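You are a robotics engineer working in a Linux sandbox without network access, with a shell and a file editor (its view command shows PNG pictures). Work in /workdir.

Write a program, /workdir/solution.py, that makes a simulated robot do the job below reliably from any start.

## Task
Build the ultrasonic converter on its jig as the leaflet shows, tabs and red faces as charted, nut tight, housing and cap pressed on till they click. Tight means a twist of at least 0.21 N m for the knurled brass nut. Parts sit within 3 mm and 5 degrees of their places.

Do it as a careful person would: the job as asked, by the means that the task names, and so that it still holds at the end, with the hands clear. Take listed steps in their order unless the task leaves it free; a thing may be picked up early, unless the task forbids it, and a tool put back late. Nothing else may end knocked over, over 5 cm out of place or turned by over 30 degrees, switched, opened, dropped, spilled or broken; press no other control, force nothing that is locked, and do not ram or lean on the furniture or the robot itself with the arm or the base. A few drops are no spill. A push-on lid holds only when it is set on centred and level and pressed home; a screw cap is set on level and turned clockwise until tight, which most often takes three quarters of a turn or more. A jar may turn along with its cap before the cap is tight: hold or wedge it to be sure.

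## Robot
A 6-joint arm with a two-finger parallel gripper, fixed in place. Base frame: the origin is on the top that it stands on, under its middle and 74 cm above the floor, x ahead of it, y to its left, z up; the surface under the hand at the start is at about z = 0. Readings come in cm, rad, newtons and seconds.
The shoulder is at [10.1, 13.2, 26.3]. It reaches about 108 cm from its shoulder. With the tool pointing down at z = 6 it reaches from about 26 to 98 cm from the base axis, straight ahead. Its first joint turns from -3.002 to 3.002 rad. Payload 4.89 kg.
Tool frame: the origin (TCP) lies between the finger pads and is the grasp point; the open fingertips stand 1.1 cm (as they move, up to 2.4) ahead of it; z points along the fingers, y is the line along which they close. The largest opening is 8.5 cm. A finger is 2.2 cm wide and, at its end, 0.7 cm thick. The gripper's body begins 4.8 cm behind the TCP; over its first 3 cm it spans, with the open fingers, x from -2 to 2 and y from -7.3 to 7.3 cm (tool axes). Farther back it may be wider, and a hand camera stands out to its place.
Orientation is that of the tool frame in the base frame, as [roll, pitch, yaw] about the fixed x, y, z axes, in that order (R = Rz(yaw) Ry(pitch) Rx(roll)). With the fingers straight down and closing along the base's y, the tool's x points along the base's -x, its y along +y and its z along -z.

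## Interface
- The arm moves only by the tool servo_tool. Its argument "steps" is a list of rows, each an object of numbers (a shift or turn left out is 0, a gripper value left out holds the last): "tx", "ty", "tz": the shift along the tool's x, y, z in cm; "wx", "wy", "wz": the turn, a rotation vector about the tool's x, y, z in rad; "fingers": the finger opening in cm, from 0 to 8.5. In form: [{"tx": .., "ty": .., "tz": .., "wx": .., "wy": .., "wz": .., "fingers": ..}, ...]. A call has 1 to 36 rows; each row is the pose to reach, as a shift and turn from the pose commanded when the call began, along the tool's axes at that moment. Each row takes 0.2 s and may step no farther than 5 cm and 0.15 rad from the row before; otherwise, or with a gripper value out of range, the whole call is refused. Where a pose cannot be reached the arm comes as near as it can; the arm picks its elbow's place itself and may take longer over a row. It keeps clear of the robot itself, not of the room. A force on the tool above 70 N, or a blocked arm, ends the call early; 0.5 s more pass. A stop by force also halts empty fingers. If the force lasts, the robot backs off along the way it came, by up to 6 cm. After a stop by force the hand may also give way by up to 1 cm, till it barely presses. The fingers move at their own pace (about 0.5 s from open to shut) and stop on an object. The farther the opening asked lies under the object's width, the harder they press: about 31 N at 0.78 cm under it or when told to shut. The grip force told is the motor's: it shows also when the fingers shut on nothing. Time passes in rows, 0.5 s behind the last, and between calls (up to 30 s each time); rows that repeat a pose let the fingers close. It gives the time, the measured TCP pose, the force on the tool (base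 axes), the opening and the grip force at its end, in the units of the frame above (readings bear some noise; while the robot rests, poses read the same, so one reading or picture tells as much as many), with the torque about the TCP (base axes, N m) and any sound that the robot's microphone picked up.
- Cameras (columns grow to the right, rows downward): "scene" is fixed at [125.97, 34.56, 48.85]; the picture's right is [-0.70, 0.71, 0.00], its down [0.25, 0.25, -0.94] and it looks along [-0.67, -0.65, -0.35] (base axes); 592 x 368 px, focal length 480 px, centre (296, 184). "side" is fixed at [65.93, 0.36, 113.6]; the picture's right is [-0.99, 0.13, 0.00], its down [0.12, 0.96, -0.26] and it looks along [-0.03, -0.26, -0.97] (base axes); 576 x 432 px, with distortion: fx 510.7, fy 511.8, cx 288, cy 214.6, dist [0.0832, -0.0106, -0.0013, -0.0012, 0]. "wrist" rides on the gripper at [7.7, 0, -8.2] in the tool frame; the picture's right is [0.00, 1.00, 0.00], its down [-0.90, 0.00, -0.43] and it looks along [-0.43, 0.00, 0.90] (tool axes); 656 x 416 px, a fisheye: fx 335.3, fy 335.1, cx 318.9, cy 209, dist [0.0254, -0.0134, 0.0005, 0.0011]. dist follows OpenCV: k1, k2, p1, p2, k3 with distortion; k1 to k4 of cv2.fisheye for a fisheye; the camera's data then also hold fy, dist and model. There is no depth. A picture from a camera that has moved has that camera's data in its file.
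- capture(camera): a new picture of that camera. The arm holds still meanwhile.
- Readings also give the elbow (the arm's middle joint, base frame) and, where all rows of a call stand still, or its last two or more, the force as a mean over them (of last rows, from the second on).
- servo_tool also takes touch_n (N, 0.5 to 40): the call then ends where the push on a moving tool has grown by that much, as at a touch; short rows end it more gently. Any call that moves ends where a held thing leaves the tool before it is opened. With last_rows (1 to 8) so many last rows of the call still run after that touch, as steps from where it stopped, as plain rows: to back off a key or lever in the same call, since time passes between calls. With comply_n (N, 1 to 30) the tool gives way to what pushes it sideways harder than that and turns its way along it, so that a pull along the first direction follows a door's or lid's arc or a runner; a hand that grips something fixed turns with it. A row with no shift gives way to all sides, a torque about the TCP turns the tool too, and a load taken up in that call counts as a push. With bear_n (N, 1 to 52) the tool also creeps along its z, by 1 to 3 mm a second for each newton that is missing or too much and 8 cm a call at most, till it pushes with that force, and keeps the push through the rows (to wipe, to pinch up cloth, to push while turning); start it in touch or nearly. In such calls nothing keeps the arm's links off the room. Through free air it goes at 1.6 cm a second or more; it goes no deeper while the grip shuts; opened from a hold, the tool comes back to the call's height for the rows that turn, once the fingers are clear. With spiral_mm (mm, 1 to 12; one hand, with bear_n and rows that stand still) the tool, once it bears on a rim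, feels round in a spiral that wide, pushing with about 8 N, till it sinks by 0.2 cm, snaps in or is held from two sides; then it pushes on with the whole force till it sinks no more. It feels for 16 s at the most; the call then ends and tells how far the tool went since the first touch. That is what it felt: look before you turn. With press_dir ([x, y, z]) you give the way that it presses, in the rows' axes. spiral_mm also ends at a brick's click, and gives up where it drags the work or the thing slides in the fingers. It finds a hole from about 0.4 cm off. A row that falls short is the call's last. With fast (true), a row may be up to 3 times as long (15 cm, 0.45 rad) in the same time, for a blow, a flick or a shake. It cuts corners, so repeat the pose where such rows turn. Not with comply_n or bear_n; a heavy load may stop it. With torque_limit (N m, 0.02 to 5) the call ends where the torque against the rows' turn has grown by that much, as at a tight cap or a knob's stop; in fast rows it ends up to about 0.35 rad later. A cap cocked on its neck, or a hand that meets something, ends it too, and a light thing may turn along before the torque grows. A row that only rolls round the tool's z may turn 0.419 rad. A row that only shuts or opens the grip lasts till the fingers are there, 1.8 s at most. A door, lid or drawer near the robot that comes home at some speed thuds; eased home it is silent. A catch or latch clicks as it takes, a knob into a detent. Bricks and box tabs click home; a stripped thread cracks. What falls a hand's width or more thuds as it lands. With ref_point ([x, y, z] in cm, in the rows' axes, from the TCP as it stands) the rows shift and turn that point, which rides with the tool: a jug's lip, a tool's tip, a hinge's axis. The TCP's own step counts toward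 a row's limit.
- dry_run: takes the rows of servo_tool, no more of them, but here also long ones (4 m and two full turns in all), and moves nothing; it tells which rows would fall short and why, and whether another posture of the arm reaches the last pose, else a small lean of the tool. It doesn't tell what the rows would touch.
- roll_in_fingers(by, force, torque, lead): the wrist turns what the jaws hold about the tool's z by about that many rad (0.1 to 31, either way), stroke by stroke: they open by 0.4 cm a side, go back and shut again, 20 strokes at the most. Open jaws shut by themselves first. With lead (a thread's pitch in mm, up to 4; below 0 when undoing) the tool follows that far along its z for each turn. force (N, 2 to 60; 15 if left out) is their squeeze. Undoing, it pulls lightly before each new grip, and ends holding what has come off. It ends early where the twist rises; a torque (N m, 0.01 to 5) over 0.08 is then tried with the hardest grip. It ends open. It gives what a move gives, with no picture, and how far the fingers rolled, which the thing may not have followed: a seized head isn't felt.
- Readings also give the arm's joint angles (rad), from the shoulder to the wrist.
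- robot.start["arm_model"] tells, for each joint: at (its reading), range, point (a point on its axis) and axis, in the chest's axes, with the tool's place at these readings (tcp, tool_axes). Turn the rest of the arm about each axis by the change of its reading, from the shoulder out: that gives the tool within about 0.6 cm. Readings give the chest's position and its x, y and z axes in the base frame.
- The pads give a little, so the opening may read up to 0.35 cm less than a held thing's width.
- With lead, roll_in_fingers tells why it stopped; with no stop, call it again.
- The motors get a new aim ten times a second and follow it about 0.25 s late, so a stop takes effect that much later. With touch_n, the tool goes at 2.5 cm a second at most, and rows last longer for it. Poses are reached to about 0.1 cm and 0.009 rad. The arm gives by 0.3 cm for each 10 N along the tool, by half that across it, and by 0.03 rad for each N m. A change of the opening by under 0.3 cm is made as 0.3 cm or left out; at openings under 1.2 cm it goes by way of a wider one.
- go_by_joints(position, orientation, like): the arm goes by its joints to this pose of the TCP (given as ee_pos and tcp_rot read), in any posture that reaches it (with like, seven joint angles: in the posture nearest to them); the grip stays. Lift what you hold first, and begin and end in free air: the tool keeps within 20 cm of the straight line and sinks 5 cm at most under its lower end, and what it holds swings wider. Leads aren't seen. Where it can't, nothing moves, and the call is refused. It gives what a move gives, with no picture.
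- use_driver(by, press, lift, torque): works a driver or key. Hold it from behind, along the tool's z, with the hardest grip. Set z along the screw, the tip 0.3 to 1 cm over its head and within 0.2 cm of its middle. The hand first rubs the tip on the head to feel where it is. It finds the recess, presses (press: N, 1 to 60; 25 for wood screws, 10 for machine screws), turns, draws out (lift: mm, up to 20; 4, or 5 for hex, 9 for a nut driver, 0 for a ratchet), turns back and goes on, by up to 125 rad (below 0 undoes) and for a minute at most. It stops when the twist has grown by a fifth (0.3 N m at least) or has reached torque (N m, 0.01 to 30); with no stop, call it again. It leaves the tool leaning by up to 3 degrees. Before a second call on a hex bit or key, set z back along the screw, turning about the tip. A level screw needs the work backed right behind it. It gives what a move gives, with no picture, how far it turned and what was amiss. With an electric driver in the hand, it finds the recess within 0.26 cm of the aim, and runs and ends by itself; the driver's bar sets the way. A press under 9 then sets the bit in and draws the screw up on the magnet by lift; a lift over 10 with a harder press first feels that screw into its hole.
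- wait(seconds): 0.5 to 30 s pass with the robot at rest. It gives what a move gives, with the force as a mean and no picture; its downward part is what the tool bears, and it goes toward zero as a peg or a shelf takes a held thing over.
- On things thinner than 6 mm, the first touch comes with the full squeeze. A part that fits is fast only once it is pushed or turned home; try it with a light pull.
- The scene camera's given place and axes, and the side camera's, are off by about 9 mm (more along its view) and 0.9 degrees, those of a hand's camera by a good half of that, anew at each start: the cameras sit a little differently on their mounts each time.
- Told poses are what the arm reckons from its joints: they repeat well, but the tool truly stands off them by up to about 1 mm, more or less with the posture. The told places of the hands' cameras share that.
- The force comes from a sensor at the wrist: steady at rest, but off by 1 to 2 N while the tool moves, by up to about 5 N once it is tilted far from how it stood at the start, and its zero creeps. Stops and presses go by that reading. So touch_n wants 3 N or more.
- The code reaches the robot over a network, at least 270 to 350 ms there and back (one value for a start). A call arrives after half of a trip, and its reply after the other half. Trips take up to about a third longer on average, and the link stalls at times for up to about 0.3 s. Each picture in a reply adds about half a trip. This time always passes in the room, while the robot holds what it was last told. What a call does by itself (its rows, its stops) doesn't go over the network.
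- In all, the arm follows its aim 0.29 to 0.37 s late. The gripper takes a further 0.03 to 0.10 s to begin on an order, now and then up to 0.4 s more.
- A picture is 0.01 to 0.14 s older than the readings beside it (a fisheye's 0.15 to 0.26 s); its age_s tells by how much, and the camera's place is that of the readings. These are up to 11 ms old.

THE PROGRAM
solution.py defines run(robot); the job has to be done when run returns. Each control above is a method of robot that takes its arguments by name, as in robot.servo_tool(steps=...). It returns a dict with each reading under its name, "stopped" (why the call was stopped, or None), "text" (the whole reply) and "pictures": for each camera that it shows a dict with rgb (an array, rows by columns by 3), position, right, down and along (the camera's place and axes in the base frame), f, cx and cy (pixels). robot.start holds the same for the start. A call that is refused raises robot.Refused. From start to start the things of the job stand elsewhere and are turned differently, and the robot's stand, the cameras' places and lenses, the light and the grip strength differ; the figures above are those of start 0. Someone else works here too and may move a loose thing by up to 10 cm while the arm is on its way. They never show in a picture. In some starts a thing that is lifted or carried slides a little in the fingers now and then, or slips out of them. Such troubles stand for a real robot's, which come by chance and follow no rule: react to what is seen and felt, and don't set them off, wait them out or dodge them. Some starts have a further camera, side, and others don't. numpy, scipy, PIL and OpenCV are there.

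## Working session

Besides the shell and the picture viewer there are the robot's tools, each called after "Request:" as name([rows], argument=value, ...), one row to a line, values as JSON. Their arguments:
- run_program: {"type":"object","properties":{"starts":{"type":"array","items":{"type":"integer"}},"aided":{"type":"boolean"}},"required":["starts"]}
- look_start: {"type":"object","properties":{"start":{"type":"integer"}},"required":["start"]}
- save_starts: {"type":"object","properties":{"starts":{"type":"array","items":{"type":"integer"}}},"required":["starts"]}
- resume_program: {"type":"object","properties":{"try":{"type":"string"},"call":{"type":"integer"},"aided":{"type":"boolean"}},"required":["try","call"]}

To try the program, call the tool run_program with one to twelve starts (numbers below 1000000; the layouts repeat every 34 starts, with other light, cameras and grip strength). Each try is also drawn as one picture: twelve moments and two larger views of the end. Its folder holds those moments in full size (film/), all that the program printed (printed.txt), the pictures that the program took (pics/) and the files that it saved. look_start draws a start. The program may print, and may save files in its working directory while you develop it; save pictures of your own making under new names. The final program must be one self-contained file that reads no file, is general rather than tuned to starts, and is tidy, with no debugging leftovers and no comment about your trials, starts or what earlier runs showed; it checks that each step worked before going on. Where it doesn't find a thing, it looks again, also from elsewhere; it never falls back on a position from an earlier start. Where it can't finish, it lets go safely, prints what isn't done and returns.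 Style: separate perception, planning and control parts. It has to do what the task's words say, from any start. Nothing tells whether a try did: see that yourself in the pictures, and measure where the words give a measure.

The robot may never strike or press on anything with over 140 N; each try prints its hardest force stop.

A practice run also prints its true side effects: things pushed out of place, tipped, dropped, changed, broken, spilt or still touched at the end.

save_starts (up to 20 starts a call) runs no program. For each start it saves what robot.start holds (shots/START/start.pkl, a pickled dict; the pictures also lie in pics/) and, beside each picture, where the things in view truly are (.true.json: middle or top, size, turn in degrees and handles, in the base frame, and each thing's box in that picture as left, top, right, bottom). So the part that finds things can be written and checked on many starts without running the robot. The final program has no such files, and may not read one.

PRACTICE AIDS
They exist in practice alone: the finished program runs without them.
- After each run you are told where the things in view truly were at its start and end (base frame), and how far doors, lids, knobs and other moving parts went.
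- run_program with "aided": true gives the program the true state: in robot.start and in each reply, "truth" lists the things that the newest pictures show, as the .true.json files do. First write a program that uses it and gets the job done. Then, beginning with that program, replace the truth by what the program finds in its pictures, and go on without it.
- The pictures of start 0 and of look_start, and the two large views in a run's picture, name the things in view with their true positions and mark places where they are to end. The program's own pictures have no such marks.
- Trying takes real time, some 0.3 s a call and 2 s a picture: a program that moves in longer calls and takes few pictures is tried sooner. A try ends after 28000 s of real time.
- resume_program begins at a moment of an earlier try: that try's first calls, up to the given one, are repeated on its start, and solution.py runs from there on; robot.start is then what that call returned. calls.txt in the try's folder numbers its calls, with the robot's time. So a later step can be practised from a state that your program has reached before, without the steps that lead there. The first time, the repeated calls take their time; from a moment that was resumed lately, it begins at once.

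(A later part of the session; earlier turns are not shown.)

```bash
cd /workdir/dev; ls; wc -l src/*.py; cat mk.sh; cat src/m_arm.py
```

```text
base.py
benches.pkl
build.sh
c0.py
c1.py
c10.py
c11.py
c12.py
c13.py
c14.py
c2.py
c3.py
c4.py
c5.py
c6.py
c7.py
c8.py
c9.py
cache
calls.py
cam0.py
carries.pkl
cases.py
chk.py
cs
d1.py
d2.py
d3.py
d4.py
d5.py
d6.py
d7.py
dev_wrap.py
dr.py
drill.py
drill2.py
e1.py
e10.py
e11.py
e2.py
e3.py
e4.py
e5.py
e6.py
e7.py
e8.py
e9.py
ed.py
edge_washer.pkl
exp1.py
exp1a.py
exp1b.py
exp1c.py
exp2.py
exp3.py
exp4.py
exp5.py
f1.py
f2.py
f3.py
f4.py
f5.py
f6.pkl
f6.py
f7.py
f8.py
f9.py
fit0.py
g1.py
g2.py
g3.pkl
g3.py
g4.pkl
g4.py
g5.py
g6.py
g7.py
g8.py
h1.py
h2.py
h3.py
h4.py
h5.py
h6.py
h7.py
h8.py
h9.py
jig0.pkl
jig1.pkl
jigs.pkl
lib.py
m1.py
m2.py
m3.py
m4.py
m5.py
m6.py
mk.sh
mont.py
o1
o2
p.py
p1.py
p2.py
part0.py
pr.sh
slips.pkl
sol.py
src
src_017
src_021
t1.py
t2.py
t3.py
t4.py
tags.py
truth0.py
x1.py
   109 src/a_head.py
   293 src/b_sizes.py
   177 src/c_view.py
   122 src/d_edges.py
   100 src/e_jig.py
   324 src/f_parts.py
    84 src/g_bench.py
   190 src/m_arm.py
   341 src/n_grasp.py
   107 src/p_control.py
   156 src/r_look.py
   356 src/s_job.py
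  2359 total
#!/bin/bash
cd /workdir/dev; cat src/*.py > sol.py; cat sol.py dev_wrap.py $@ > ../solution.py; python -c "import sol"
# ----------------------------------------------------------------------------
# Planning: the arm and the room it needs
# ----------------------------------------------------------------------------

SHOULDER = np.array([6.0, 0.0, 26.3])
UPPER_ARM, FOREARM, SIDESTEP, WRIST, HAND = 42.5, 39.2, 13.4, 10.0, 24.2
JOINT_LOW = np.array([-2.85, -1.5, 0.3, -1.05, 0.5, -2.9])
JOINT_HIGH = np.array([2.85, 1.85, 2.7, 4.65, 2.64, 2.9])


def joints_for(tool, slack=0.0):
    """The six joint angles for a tool pose (elbow up), or None if it is out of reach."""
    wrist = tool.p - HAND * tool.axis - SHOULDER
    reach = np.hypot(wrist[0], wrist[1])
    if reach < SIDESTEP + 1:
        return None
    base = wrap(bearing(wrist) - np.arcsin(SIDESTEP / reach))
    ahead, left = heading(base), heading(base + np.pi / 2)
    link = unit(np.cross(tool.axis, left))
    end = wrist - SIDESTEP * left - WRIST * link
    bend = (end @ end - UPPER_ARM ** 2 - FOREARM ** 2) / (2 * UPPER_ARM * FOREARM)
    if abs(bend) > 1:
        return None
    elbow = np.arccos(bend)
    lift = np.arctan2(end @ ahead, end[2]) - np.arctan2(FOREARM * np.sin(elbow), UPPER_ARM + FOREARM * bend)
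    pitch = lift + elbow - np.arctan2(-link[2], link @ ahead)
    roll = np.arctan2(np.cross(-link, tool.R[:, 0]) @ tool.axis, -link @ tool.R[:, 0])
    joints = np.array([base, lift, elbow, pitch, np.arccos(tool.axis @ left), roll])
    return joints if (joints >= JOINT_LOW - slack).all() and (joints <= JOINT_HIGH + slack).all() else None


def arm_at(joints):
    """The tool pose and the places of the elbow and the three wrist joints."""
    base, lift, bend, pitch, swing, roll = joints
    ahead, left = heading(base), heading(base + np.pi / 2)

    def along(angle):
        return np.sin(angle) * ahead + np.cos(angle) * UP

    elbow = SHOULDER + UPPER_ARM * along(lift)
    first = elbow + FOREARM * along(lift + bend)
    link = along(np.pi / 2 + lift + bend - pitch)
    second = first + SIDESTEP * left
    third = second + WRIST * link
    z = np.cos(swing) * left + np.sin(swing) * np.cross(left, link)
    x = -np.cos(roll) * link - np.sin(roll) * np.cross(z, link)
    return Pose(third + HAND * z, np.stack([x, np.cross(z, x), z], 1)), (elbow, first, second, third)


def _balls(start, end, radius, count):
    return np.c_[np.linspace(start, end, count), np.full(count, radius)]


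def _skin(low, high, spacing):
    """Points all over a box's surface."""
    points = grid(*[np.linspace(a, b, int((b - a) / spacing) + 2) for a, b in zip(low, high)])
    return points[((points == low) | (points == high)).any(1)]


@lru_cache(maxsize=None)
def finger_points(opening):
    return np.vstack([_skin(low, high, 0.8 if high[2] > 0 else 1.1) for low, high in finger_boxes(opening)])


HAND_BALLS = np.vstack([_balls([0, 0, -11], [0, 0, -24], 4.2, 5),
                        [[8.2, 0, -9.3, 2.3], [5.3, 0, -10.5, 1.6], [-4.5, 0, -10.5, 2.3]]])


def _apart(balls, others):
    gaps = np.linalg.norm(balls[:, None, :3] - others[None, :, :3], axis=-1) - balls[:, 3:] - others[:, 3]
    return float(gaps.min())


def arm_room(joints, solids):
    """The least gap of arm, wrist and camera to the solids, the bench and the robot itself."""
    tool, (elbow, first, second, third) = arm_at(joints)
    left = heading(joints[0] + np.pi / 2)
    trunk = np.vstack([_balls(SHOULDER - 14 * UP, SHOULDER + 2 * UP, 7.0, 4),
                       _balls(SHOULDER, SHOULDER + 15 * left, 7.0, 4),
                       _balls(SHOULDER + 13.8 * left, elbow + 13.8 * left, 5.5, 10)])
    forearm = _balls(elbow, first, 4.8, 10)
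    wrist = np.vstack([_balls(first, second, 5.0, 4), _balls(1.4 * second - 0.4 * third, third, 5.0, 4),
                       [[*(third - 3 * tool.axis), 4.5]]])
    hand = np.c_[tool.out(HAND_BALLS[:, :3]), HAND_BALLS[:, 3]]
    fingers = _balls(tool.out([0, -4, -4]), tool.out([0, 4, -4]), 4.0, 3)
    upper = np.vstack([_balls(SHOULDER + 13.8 * left, elbow + 13.8 * left, 7.5, 12),
                       _balls(elbow, elbow + 13.8 * left, 6.0, 4)])
    body = np.vstack([upper, forearm, wrist, hand])
    return min(nearest(solids + STAND, body[:, :3], body[:, 3]),
               _apart(np.vstack([forearm[-1:], wrist, hand, fingers]), trunk),
               _apart(np.vstack([hand[[0, 1, 5, 6, 7]], fingers]), np.vstack([forearm, wrist[:2]])))


def finger_room(tool, opening, solids):
    """The least gap of the fingers to the solids, the bench and the robot's stand."""
    near = [s for s in solids + STAND if s.distance(tool.p) < 16]
    return nearest(near, tool.out(finger_points(round(opening, 1))))


def has_room(tool, opening, solids, gap, arm_gap=1.0):
    joints = joints_for(tool)
    return (joints is not None and finger_room(tool, opening, solids) >= gap
            and arm_room(joints, solids) >= arm_gap)


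def line(start, end, step=4.0, swing=0.12):
    """Poses along the straight way from one pose to another, without the first."""
    rotation = Rotation.from_matrix(start.R.T @ end.R).as_rotvec()
    count = int(max(np.linalg.norm(end.p - start.p) / step, np.linalg.norm(rotation) / swing)) + 1
    return [Pose(start.p + f * (end.p - start.p), start.R @ turn(f * rotation))
            for f in np.arange(1, count + 1) / count]


def _sweep(start, end):
    """Joint angles from one posture to another, in steps that fit a row."""
    poses = [arm_at(joints)[0] for joints in np.linspace(start, end, 7)]
    pace = max(max(np.linalg.norm(a.p - b.p) / 4.5, a.angle_to(b) / 0.135) for a, b in zip(poses, poses[1:]))
    return list(np.linspace(start, end, int(6 * pace) + 2)[1:])


def _detours(joints, height):
    """Ways from a posture to others at the height or above it, or nearer the robot, from which the way is likelier to be free."""
    tool = arm_at(joints)[0]
    inward = -heading(bearing(tool.p - SHOULDER))
    shifts = [(height + rise - tool.p[2]) * UP + pull * inward for rise in (0, 3, 7, 14) for pull in (0, 12)]
    near = [joints_for(tool.shifted(shift)) for shift in shifts if np.linalg.norm(shift) > 1]
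    near = [[]] + [[q] for q in near if q is not None]
    hub = np.array([joints[0], 0.05, 1.85, 1.9, np.pi / 2, joints[5]])
    return near + [way + [hub] for way in near[::3]]


def _level_routes(start, end, height):
    """Routes that keep the tool at about one height, where the joints' own way would arch."""
    tools = [arm_at(q)[0] for q in np.linspace(start, end, 7)[1:-1]]
    routes = [[joints_for(tool.shifted((height + rise - tool.p[2]) * UP)) for tool in tools] for rise in (0, 3, 7)]
    return [[start, *route, end] for route in routes if all(q is not None for q in route)]


def _wander(start, end, is_free):
    """A route found by growing free moves at random from both ends till they meet, or None."""
    chance, trees = np.random.default_rng(0), ([[start]], [[end]])
    for count in range(500):
        ours, theirs = trees[count % 2], trees[1 - count % 2]
        aim = start + chance.random() * (end - start) + chance.normal(0, 0.4, 6)
        branch = min(ours, key=lambda b: np.linalg.norm(b[-1] - aim))
        tip = branch[-1] + chance.uniform(0.1, 0.4) * unit(aim - branch[-1])
        if is_free([branch[-1], tip]):
            ours.append(branch + [tip])
            other = min(theirs, key=lambda b: np.linalg.norm(b[-1] - tip))
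            if is_free([tip, other[-1]]):
                route = ours[-1] + other[::-1]
                return route[::-1] if count % 2 else route
    return None


def plan_path(joints, goal, opening, solids, load=None):
    """Tool poses from a posture to a goal that keep clear of all; `load` is a held thing in the tool frame."""
    end = joints_for(goal)
    if end is None:
        return None
    carried = None if load is None else load.points

    def room(q):
        tool = arm_at(q)[0]
        gaps = [finger_room(tool, opening, solids), arm_room(q, solids)]
        return min(gaps + ([] if load is None else [nearest(solids + STAND, tool.out(carried))]))

    ends = [(arm_at(q)[0].p, room(q)) for q in (joints, end)]

    def enough(q):
        tool = arm_at(q)[0]
        same = joints_for(tool, 0.1)
        return (same is not None and np.allclose(same, q, atol=0.01)
                and room(q) >= min([2.5] + [gap - 0.3 + 0.1 * np.linalg.norm(tool.p - p) for p, gap in ends]))

    def is_free(route):
        return all(enough(q) for a, b in zip(route, route[1:]) for q in np.linspace(a, b, 2 * len(_sweep(a, b)) + 1)[1:])

    def cost(route):
        """The shorter the better; a load is carried no higher than need be."""
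        top = 0.0 if load is None else max(arm_at(q)[0].p[2] for q in [*route, *np.add(route[1:], route[:-1]) / 2])
        return np.abs(np.diff(route, axis=0))[:, :5].sum() + 0.1 * len(route) + 0.3 * top

    height = max(p[2] for p, _ in ends)
    routes = [[joints, *out, *back[::-1], end] for out in _detours(joints, height) for back in _detours(end, height)]
    routes = sorted(routes + _level_routes(joints, end, height), key=cost)
    route = next(filter(is_free, routes), None) or _wander(joints, end, is_free)
    return route and [arm_at(q)[0] for a, b in zip(route, route[1:]) for q in _sweep(a, b)]
```

```bash
cd /workdir/dev; cat src/s_job.py
```

```text
# ----------------------------------------------------------------------------
# The job: fetching parts
# ----------------------------------------------------------------------------

class Fetcher(Scout):
    """Takes parts and sets them down."""

    def __init__(self, robot):
        super().__init__(robot)
        self.last_seen = None

    def fetch(self, step):
        """Take a part so that it can go on its seat."""
        failed = []
        for _ in range(14):
            things = self._stock(step)
            plans = (p for p in plan_handling(self.bench, things, step) if not any(map(p.grasp.is_like, failed)))
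            plan = next((p for p in islice(plans, 16) if self.travel(backed(p.grasp.tool, STANDOFF), p.grasp.opening)), None)
            if plan is None:
                self._drag(things[0])
            elif self._is_there(plan.thing):
                grasp = plan.grasp.following(plan.thing)
                if not self._take(plan.thing, grasp):
                    failed.append(grasp)
                elif plan.parking is None:
                    return
                else:
                    self.park(step, plan.parking(self.grasp))
        raise Trouble("it could not be taken")

    def _drag(self, thing):
        """Draw a part that can't be gripped towards open ground, under the shut fingertips."""
        if thing.on_bolt:
            raise Trouble("the hand can't get at it")
        hand = self.hand
        for tool, pull in islice(plan_drags(self.bench.without(thing), thing), 6):
            if self.travel(backed(tool, STANDOFF), 0.0):
                if (hand.straight(backed(tool, 1.5), touch_n=6)
                        and not hand.straight(tool.shifted(-thing.lean * thing.kind.radius * UP - 0.4 * UP), 0.15, touch_n=4)):
                    hand.shift(pull - 0.1 * UP, 0.5, touch_n=15)
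                hand.straight(backed(hand.pose, STANDOFF))
                break
        self._lose(thing)

    def _stock(self, step):
        """The loose parts that will do for a step, the handiest first; missing ones are looked for."""
        bench = self.bench
        if self.last_seen is not None or not any(t.kind is step.kind for t in bench.loose):
            around, self.last_seen = bench.jig.p if self.last_seen is None else self.last_seen, None
            self.search({step.kind}, [], around, 8)
        things = [t for t in bench.loose if t.kind is step.kind]
        if not things:
            raise Trouble("it was not found")
        things.sort(key=lambda t: (not t.is_way_up(step), t.lean))
        return [t for t in things if t.on_bolt] or things

    def _lose(self, thing):
        self.bench.loose.remove(thing)
        self.last_seen = thing.pose.p

    def _is_there(self, thing):
        """Look at a part again from where the hand stands off; tells whether it is about where it was."""
        if thing.on_bolt:
            return True
        sighting = confirm(self.look(), thing, self.bench)
        if sighting.score < 0.7 * SURE:
            self._lose(thing)
            return False
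        before, thing.pose = thing.pose, sighting.thing.pose
        return np.linalg.norm(thing.pose.p - before.p) + 3 * thing.pose.angle_to(before) < 0.8

    def reach_in(self, tool):
        """Bring the open fingers round a part; tells whether they got there."""
        hand = self.hand
        if hand.straight(backed(tool, 2.5), touch_n=8) and not hand.straight(tool, 0.3, touch_n=5):
            hand.shift(0.2 * UP)
        return np.linalg.norm(hand.pose.p - tool.p) < 0.4

    def _grip(self, thing, width):
        """Shut the fingers on a part; tells whether they hold it."""
        hand = self.hand
        try:
            if thing.kind is WASHER and thing.foot < PEG_LEVEL - 0.3 and thing.lean < 0.1:
                return hand.pinch(width) and hand.holds(width)
            hand.fingers(width - (0.9 if thing.kind is HOUSING else 0.5))
        except Dropped:
            return False
        return hand.holds(width)

    def _take(self, thing, grasp):
        hand = self.hand
        if not (self.reach_in(grasp.tool) and self._grip(thing, grasp.width)):
            hand.fingers(grasp.opening)
            hand.straight(backed(grasp.tool, STANDOFF))
            self._lose(thing)
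            if thing.on_bolt:
                raise Dropped("it could not be gripped")
            return False
        self.bench.loose.remove(thing)
        load = hand.pose.inverse() @ grasp.tool @ grasp.load.pose
        shift = (grasp.load.pose.p - load.p) * [0, 1, 0]
        self.grasp = replace(grasp, load=thing.at(load.shifted(shift)))
        self.look()
        hand.follow(line(hand.pose, grasp.way_out[0], 0.5) + line(*grasp.way_out, 2))
        return True

    def check_load(self):
        """Look at the held part and note how it lies in the fingers; gives the view."""
        if not self.hand.holds(self.grasp.width):
            raise Dropped("it is no longer in the fingers")
        view = self.look()
        self.held = fit_held(view, self.held)
        return view

    @property
    def held(self):
        return self.grasp.load.at(self.hand.pose @ self.grasp.load.pose)

    @held.setter
    def held(self, thing):
        self.grasp = replace(self.grasp, load=thing.at(self.hand.pose.inverse() @ thing.pose))

    def let_go(self):
        self.hand.fingers(self.grasp.opening)
        thing, self.grasp = self.held, None
        return thing

    def note_drop(self):
        """Open the fingers, in case the part still hangs in them, and draw back from where it fell."""
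        hand = self.hand
        if self.grasp is not None:
            self.last_seen = self.let_go().pose.p * [1, 1, 0]
        if hand.pose.p[2] < 9:
            hand.straight(backed(hand.pose, 5), touch_n=8)

    def park(self, step, tilts=()):
        """Set the held part down gently on a free spot: with the tool at one of the tilts, else the way up that it is."""
        hand = self.hand
        places = (place for choice in (tilts, level_tilts(self.held, self.grasp))
                  for place in islice(find_parkings(self.bench, self.grasp, choice, step), 6))
        place = next((p for p in places if self.travel(holding(self.grasp.load, p).shifted(3 * UP))), None)
        if place is None:
            raise Trouble("there is no way to a free spot")
        self.check_load()
        tool = holding(self.grasp.load, place)
        hand.straight(tool.shifted(0.8 * UP), touch_n=6)
        thing = self.lower(tool.p[2] - 0.5, 0.08)
        if thing.lean < 0.1 or (thing.lean > 1.45 and thing.kind.height > 1):
            self.bench.loose.append(levelled(thing, self.bench))
        else:
            self.last_seen = thing.pose.p

    def lower(self, height, step):
        """Lower the held part till it touches, let go and draw back; gives the part."""
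        hand = self.hand
        hand.shift((height - hand.pose.p[2]) * UP, step, touch_n=3)
        hand.shift(0.12 * UP)
        thing = self.let_go()
        hand.straight(backed(hand.pose, STANDOFF), 1.5)
        return thing


# ----------------------------------------------------------------------------
# The job: building
# ----------------------------------------------------------------------------

PITCH = 0.15            # of the bolt's thread
THREAD_START = 12.4     # the nut's foot, set on the bolt but not yet turned
TIGHT = 0.33            # N m
TAB_SLACK = np.radians(3.1)
PUSHES = {HOUSING: (20, 30, 42), CAP: (14, 20, 28)}


class Builder(Fetcher):
    """Goes through the leaflet's steps."""

    def do(self, step):
        """Bring a part to its seat and see that it is home; take it off and try again if it is not."""
        for _ in range(8):
            try:
                fastened = self._bring(step)
            except Dropped as trouble:
                print(f"{step.name}: {trouble}")
                self.note_drop()
                fastened = False
            if self.last_seen is not None and level_gap(self.last_seen, self.bench.jig.p) > 8:
                continue
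            thing, home = self._inspect(step, fastened)
            if step.kind in FASTENED and not home and thing is not None and sits_square(thing, step):
                thing, home = self._inspect(step, self._fasten(step, thing))
            self.last_seen = self.bench.jig.p if thing is None else None
            if home:
                self.bench.built.append(Thing(step.kind, self.bench.jig @ step.seat))
                return
            self.bench.loose += [] if thing is None else [thing]
        raise Trouble("it did not go home")

    def _bring(self, step):
        """Fetch a part and set it on; tells whether it clicked or got tight."""
        fit = {NUT: self._screw_on, HOUSING: self._press_on, CAP: self._press_on}.get(step.kind, self._stack)
        for _ in range(3):
            self.fetch(step)
            for _ in range(2):
                seat = plan_fitting(self.bench, self.grasp, step) if fits_on(step, self.grasp, 0.2) else None
                try:
                    if seat is not None:
                        return fit(step, seat, self._aim(step, seat))
                except Snagged as trouble:
                    print(f"{step.name}: {trouble}")
                    self.hand.shift(max(0.0, step.foot + hover_rise(step) - self.held.foot) * UP, 0.4, touch_n=14)
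                    self.check_load()
                    if isinstance(trouble, UpsideDown):
                        step = replace(step, face=1)
                        self.held = self.held.flipped() if self.held.is_way_up(step) else self.held
            self.park(step)
        raise Trouble("it could not be set on")

    def _aim(self, step, seat):
        """Hover over the seat and look; gives the tool pose that has the held part right on it."""
        rise = hover_rise(step) * UP
        tool = holding(self.grasp.load, self.bench.jig @ seat)
        if not self.travel(tool.shifted(rise + 1.5 * UP)):
            raise Snagged("there is no way to the jig")
        for _ in range(3):
            self.hand.straight(tool.shifted(rise), touch_n=8)
            view = self.check_load()
            before, tool = tool, holding(self.grasp.load, find_seat(view, self.bench, self.held, step) @ seat)
            if before.angle_to(tool) > 0.2:
                raise Snagged("it has turned in the fingers")
            if level_gap(before.p, tool.p) < 0.3 and before.angle_to(tool) < 0.05:
                break
        return tool

    def _thread_on(self, step, seat, tool):
        """Feel the part over the bolt's tip and the sleeve's rim, and down to where it is let go."""
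        hand = self.hand
        end = THREAD_START - step.foot if step.kind is NUT else release_gap(self.grasp, seat)
        ledges = [BOLT_TOP] + [SEAT + SLEEVE.height] * (step.kind in (ELECTRODE, RING))
        for ledge in np.array(ledges) - step.foot:
            hand.straight(tool.shifted((ledge + 0.3) * UP), 0.5, touch_n=4)
            touch = tool.p[2] + ledge
            nudge = hand.feel_down(tool.shifted(max(ledge - 0.5, end) * UP), 0.07, 3.5, ceiling=touch + 0.2)
            if nudge is None:
                self.held = self.held.at(self.held.pose.shifted(-np.clip(hand.pose.p[2] - touch, 0, 1) * UP))
                raise Snagged("it does not go on the bolt")
            tool = tool.shifted(nudge)
        if hand.feel_down(tool.shifted(end * UP), 0.2, 9, 0.25) is None:
            raise Snagged("it does not go down the bolt")

    def _stack(self, step, seat, tool):
        self._thread_on(step, seat, tool)
        self.look()
        self.let_go()
        return False

    def _screw_on(self, step, seat, tool):
        self._thread_on(step, seat, tool)
        self.hand.shift(-0.9 * UP, 0.1, touch_n=4)
        if self.held.foot < THREAD_START - 0.6:
            raise UpsideDown("it slides over the thread")
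        return self._tighten(step, self.let_go().foot)

    def _tighten(self, step, foot):
        """Turn down the nut that is between the open fingers, keeping upright over the bolt."""
        hand = self.hand
        seated = self.bench.jig.out((step.foot + NUT.grip + fingertip(2 * NUT.radius)) * UP)
        rise = foot - step.foot
        for _ in range(6):
            hand.straight(Pose(seated + rise * UP, pointing_down(bearing(hand.pose.R[:, 0]))), touch_n=8)
            if hand.screw(4 * np.pi, TIGHT, 10 * PITCH):
                return hand.opening > 2 * NUT.radius
            rise = max(hand.pose.p[2] - seated[2], -0.1)
        return False

    def _press_on(self, step, seat, tool):
        hand, clicks = self.hand, self.hand.clicks
        start, pace = (0.3, 0.25) if step.kind is HOUSING else (1.0, 0.07)
        hand.straight(tool.shifted((hover_rise(step) - 0.6) * UP), 0.5, touch_n=6)
        if hand.feel_down(tool.shifted(start * UP), pace, 5) is None:
            raise Snagged("it does not go on")
        clicked = hand.clicks > clicks or hand.press_home(PUSHES[step.kind])
        self.let_go()
        return clicked

    def _fasten(self, step, thing):
        """Tighten a nut that already sits on the bolt, or press housing or cap home with the fingertips."""
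        hand, thing = self.hand, thing.at(self.bench.jig @ step.seat.shifted((thing.foot - step.foot) * UP))
        for grasp in islice(find_grasps(self.bench, thing, partial(fits_on, step)), 4):
            if step.kind is NUT:
                if self.travel(backed(grasp.tool, STANDOFF), grasp.opening) and self.reach_in(grasp.tool):
                    return self._tighten(step, thing.foot)
                continue
            top = thing.pose.out((step.kind.height / 2 + CONNECTOR[1] * (step.kind is HOUSING)) * UP)
            tool = Pose(top + fingertip(0) * UP, grasp.tool.R)
            if self.travel(tool.shifted(3 * UP)):
                hand.fingers(0)
                hand.straight(tool.shifted(-0.5 * UP), 0.15, touch_n=4)
                return hand.press_home(PUSHES[step.kind])
        return False

    def _inspect(self, step, fastened):
        """Look at the stack from up to three sides; gives the part if it is on the bolt, and whether it is home."""
        hand, bench = self.hand, self.bench
        hand.shift(max(step.foot + hover_rise(step) + 3.5 - hand.pose.p[2], 1.0) * UP, 1.5)
        seat, views = bench.jig @ step.seat, [self.look()]
        first = bearing(hand.pose.R[:, 0]) if step.tab is None else seat.yaw + 2.4
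        for swing in (0.0, 1.5, 3.5):
            side = first + swing
            views += self.look_at(seat.p, 20 + step.kind.height / 2, (-0.3, -0.15, 0.0), side + np.array([0, 0.3, -0.3]))
            sighting = find_on_bolt(views, step, bench)
            thing = sighting.thing if sighting.score > 0.75 * SURE else None
            print(step.name, "%.2f" % sighting.score, seat.into(sighting.thing.pose.p), np.degrees([sighting.thing.lean, wrap(sighting.thing.pose.yaw - seat.yaw)]))
            if thing is not None and is_seated(thing, step, seat, fastened):
                return thing, True
        return thing, False

    def give_up(self, step):
        """Set down what is in the fingers, on a free spot if there is a way to one."""
        try:
            if self.grasp is not None:
                self.park(step)
        except Dropped:
            self.note_drop()
        except Trouble:
            self.lower(0.0, 0.3)

    def stand_clear(self):
        self.hand.straight(backed(self.hand.pose, 6), touch_n=8)


def sits_square(thing, step):
    """Whether a part stands level and the right way up, low enough to be fastened from there."""
    return thing.lean < 0.08 and thing.is_way_up(step) and -0.5 < thing.foot - step.foot < 1.4


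def is_seated(thing, step, seat, fastened):
    """Whether a part on the bolt is as the leaflet and the chart have it."""
    if step.kind in FASTENED:
        return fastened and sits_square(thing, step) and thing.foot - step.foot < 0.4
    return (sits_square(thing, step) and thing.foot - step.foot < 0.25
            and (step.tab is None or abs(wrap(thing.pose.yaw - seat.yaw)) < TAB_SLACK))


def run(robot):
    builder = Builder(robot)
    left = list(LEAFLET)
    try:
        builder.survey()
        while left:
            builder.do(left[0])
            left.pop(0)
        print("The converter is built.")
    except (Trouble, robot.Refused) as trouble:
        print(f"Stopped at the {left[0].name}: {trouble}. Not done: {', '.join(step.name for step in left)}.")
        builder.give_up(left[0])
    builder.stand_clear()
```

```bash
cd /workdir/dev; cat dev_wrap.py; cat ed.py; cat chk.py; cat h5.py; cat src/a_head.py
```

```text
# ---- dev harness
import pickle, traceback, time as _time, sys as _sys
np.set_printoptions(precision=2,suppress=True,linewidth=200)
class Rec:
    def __init__(s,robot):
        s.r=robot; s.start=robot.start; s.Refused=robot.Refused; s.log=[('start',{},dict(robot.start),'')]; s.states=[]
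    def __getattr__(s,name):
        f=getattr(s.r,name)
        def call(**kw):
            fr=_sys._getframe(1); names=[]; step=''; B=None
            while fr:
                if fr.f_code.co_name=='run': break
                names.append(fr.f_code.co_name)
                if fr.f_code.co_name=='do': step=fr.f_locals['step'].name
                if isinstance(fr.f_locals.get('self'),Scout): B=fr.f_locals['self']
                fr=fr.f_back
            tag=step+':'+'/'.join(n for n in names[::-1] if n not in('do','follow','picture','<genexpr>','<listcomp>'))
            r=f(**kw); d=dict(r)
            if name!='capture': d.pop('truth',None); d.pop('pictures',None)
            elif B is not None: d['state']=_freeze(B)
            s.log.append((name,kw,d,tag)); return r
        return call
    def save(s): pickle.dump(s.log,open('log.pkl','wb'))
def _plain(x):
    if isinstance(x,Kind): return ('Kind',x.name)
    if hasattr(x,'__dataclass_fields__'): return (type(x).__name__,{k:_plain(getattr(x,k)) for k in x.__dataclass_fields__})
    if isinstance(x,list): return [_plain(y) for y in x]
    return x.copy() if isinstance(x,np.ndarray) else x
def _freeze(B): return {k:_plain(v) for k,v in vars(B).items() if k not in('hand','report')}
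import builtins as _b
def print(*a):
    m=' '.join(map(str,a)); open('diag.txt','a').write(m+'\n')
    if ':' in m or 'built' in m: _b.print(m)
_run=run
def run(robot):
    R=Rec(robot)
    try: _run(R)
    except BaseException: traceback.print_exc(file=_sys.stdout)
    finally: R.save()
def sub(fn,old,new,cnt=1):
    s=open('/workdir/dev/src/'+fn).read(); assert old in s,(fn,old); open('/workdir/dev/src/'+fn,'w').write(s.replace(old,new,cnt))
def between(fn,start,end,new):
    s=open('/workdir/dev/src/'+fn).read(); i=s.index(start); j=s.index(end,i+1) if end else len(s); open('/workdir/dev/src/'+fn,'w').write(s[:i]+new+s[j:])
from lib import *
for run in sys.argv[1:]:
    L=load(run); rolls=[(k,d) for n,k,d,t in L if n=='roll_in_fingers']
    snd=[(t.split(':')[0],d['heard']) for n,k,d,t in L if d.get('heard') and 'thud' not in str(d['heard'])]
    F=max(np.linalg.norm(d['contact_force']) for n,k,d,t in L if 'contact_force' in d)
    print(run[4:],len(rolls),(rolls[-1][1]['stopped'] or '')[:110] if rolls else '',snd,'Fmax %.0f'%F,'end z',[d for n,k,d,t in L if 'ee_pos' in d][-1]['ee_pos'][2])
    if run==sys.argv[1]: print(rolls[-1][1]['text'][:900])
    del L
from lib import *
import re
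out=pickle.load(open('slips.pkl','rb')) if os.path.exists('slips.pkl') else {}
for d in sorted(glob.glob('/workdir/runs/*/log.pkl')):
    run=d.split('/')[-2]
    if run in out or run[:3] not in sys.argv[1:]: continue
    L=load(run); ev=[]; carries=[]
    for i,(n,k,r,t) in enumerate(L):
        if n=='capture': continue
        st=[s for s in LEAFLET if t.startswith(s.name+':')]
        if not st: continue
        if re.search('_take/(_grip/)?fingers',t) and r['grip_force']>5: carries.append(st[0].kind.name)
        if 'left the tool' in str(r.get('stopped')) and 'fingers' not in t:
            K=st[0].kind; P=np.array(r['ee_pos']); 
            j=next((j for j in range(i+1,len(L)) if L[j][0]=='capture' and '_is_there' in L[j][3]),None)
            T=[x for x in (L[j][2].get('truth',[]) if j else []) if KINDS.get(x['name']) is K]
            T=min(T,key=lambda x:level_gap(x['centre'],L[j-1][2]['ee_pos']),default=None)
            ev.append((K.name,t.split('/',1)[1][-18:],P[2],level_gap(T['centre'],P) if T else np.nan,T['tilt'] if T else -1))
    out[run]=(ev,carries); del L
pickle.dump(out,open('slips.pkl','wb'))
for K in ALLK:
    E=[e for ev,c in out.values() for e in ev if e[0]==K]
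    print(K,len(E),'/',sum(c.count(K) for ev,c in out.values()),':',*['z%.0f>%.0f(%d)'%e[2:] for e in sorted(E,key=lambda e:e[2])])
"""Build the ultrasonic converter on its jig.

The file has five parts: the sizes of the things, perception (pictures to
places), planning (places to arm poses and paths), control (poses to robot
calls), and the job, which goes through the leaflet's steps and checks each.

Lengths are in cm, angles in rad, forces in N.  The jig's frame has its origin
on the bench under the bolt, x towards LIVE (right) and y towards the leaflet.
"""
from dataclasses import dataclass, field, replace
from functools import cached_property, lru_cache, partial
from itertools import islice

import cv2
import numpy as np
from scipy.optimize import least_squares
from scipy.spatial.transform import Rotation

UP = np.array([0.0, 0.0, 1.0])


class Trouble(Exception):
    """A step did not work out."""


class Snagged(Trouble):
    """The held part does not go where it should."""


class UpsideDown(Snagged):
    """The nut's thread takes only one way up, and it is held the other way."""


class Dropped(Trouble):
    """The held part has left the fingers."""


def unit(v):
    v = np.asarray(v, float)
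    return v / (np.linalg.norm(v, axis=-1, keepdims=True) + 1e-12)


def turn(rotvec):
    return Rotation.from_rotvec(rotvec).as_matrix()


def heading(angle):
    """Level unit vector(s) at this angle from the x axis."""
    return np.stack([np.cos(angle), np.sin(angle), np.zeros_like(angle, float)], -1)


def bearing(v):
    return np.arctan2(v[1], v[0])


def wrap(angle):
    return (angle + np.pi) % (2 * np.pi) - np.pi


def level_gap(a, b):
    return float(np.hypot(a[0] - b[0], a[1] - b[1]))


def largest(v):
    """The largest of each three."""
    return np.maximum(np.maximum(v[..., 0], v[..., 1]), v[..., 2])


def grid(xs, ys, zs):
    return np.stack(np.meshgrid(xs, ys, zs), -1).reshape(-1, 3).astype(float)


@dataclass
class Pose:
    """A frame: its origin and its axes (as columns) in the frame that holds it."""
    p: np.ndarray
    R: np.ndarray = field(default_factory=lambda: np.eye(3))

    @staticmethod
    def level(p, yaw=0.0):
        return Pose(np.array(p, float), turn(yaw * UP))

    @property
    def yaw(self):
        return bearing(self.R[:, 0])

    @property
    def axis(self):
        return self.R[:, 2]

    def out(self, points):
        return self.p + np.asarray(points, float) @ self.R.T

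    def into(self, points):
        return (np.asarray(points, float) - self.p) @ self.R

    def __matmul__(self, other):
        return Pose(self.out(other.p), self.R @ other.R)

    def inverse(self):
        return Pose(-self.p @ self.R, self.R.T)

    def shifted(self, by):
        return Pose(self.p + by, self.R)

    def angle_to(self, other):
        return float(Rotation.from_matrix(self.R.T @ other.R).magnitude())
```

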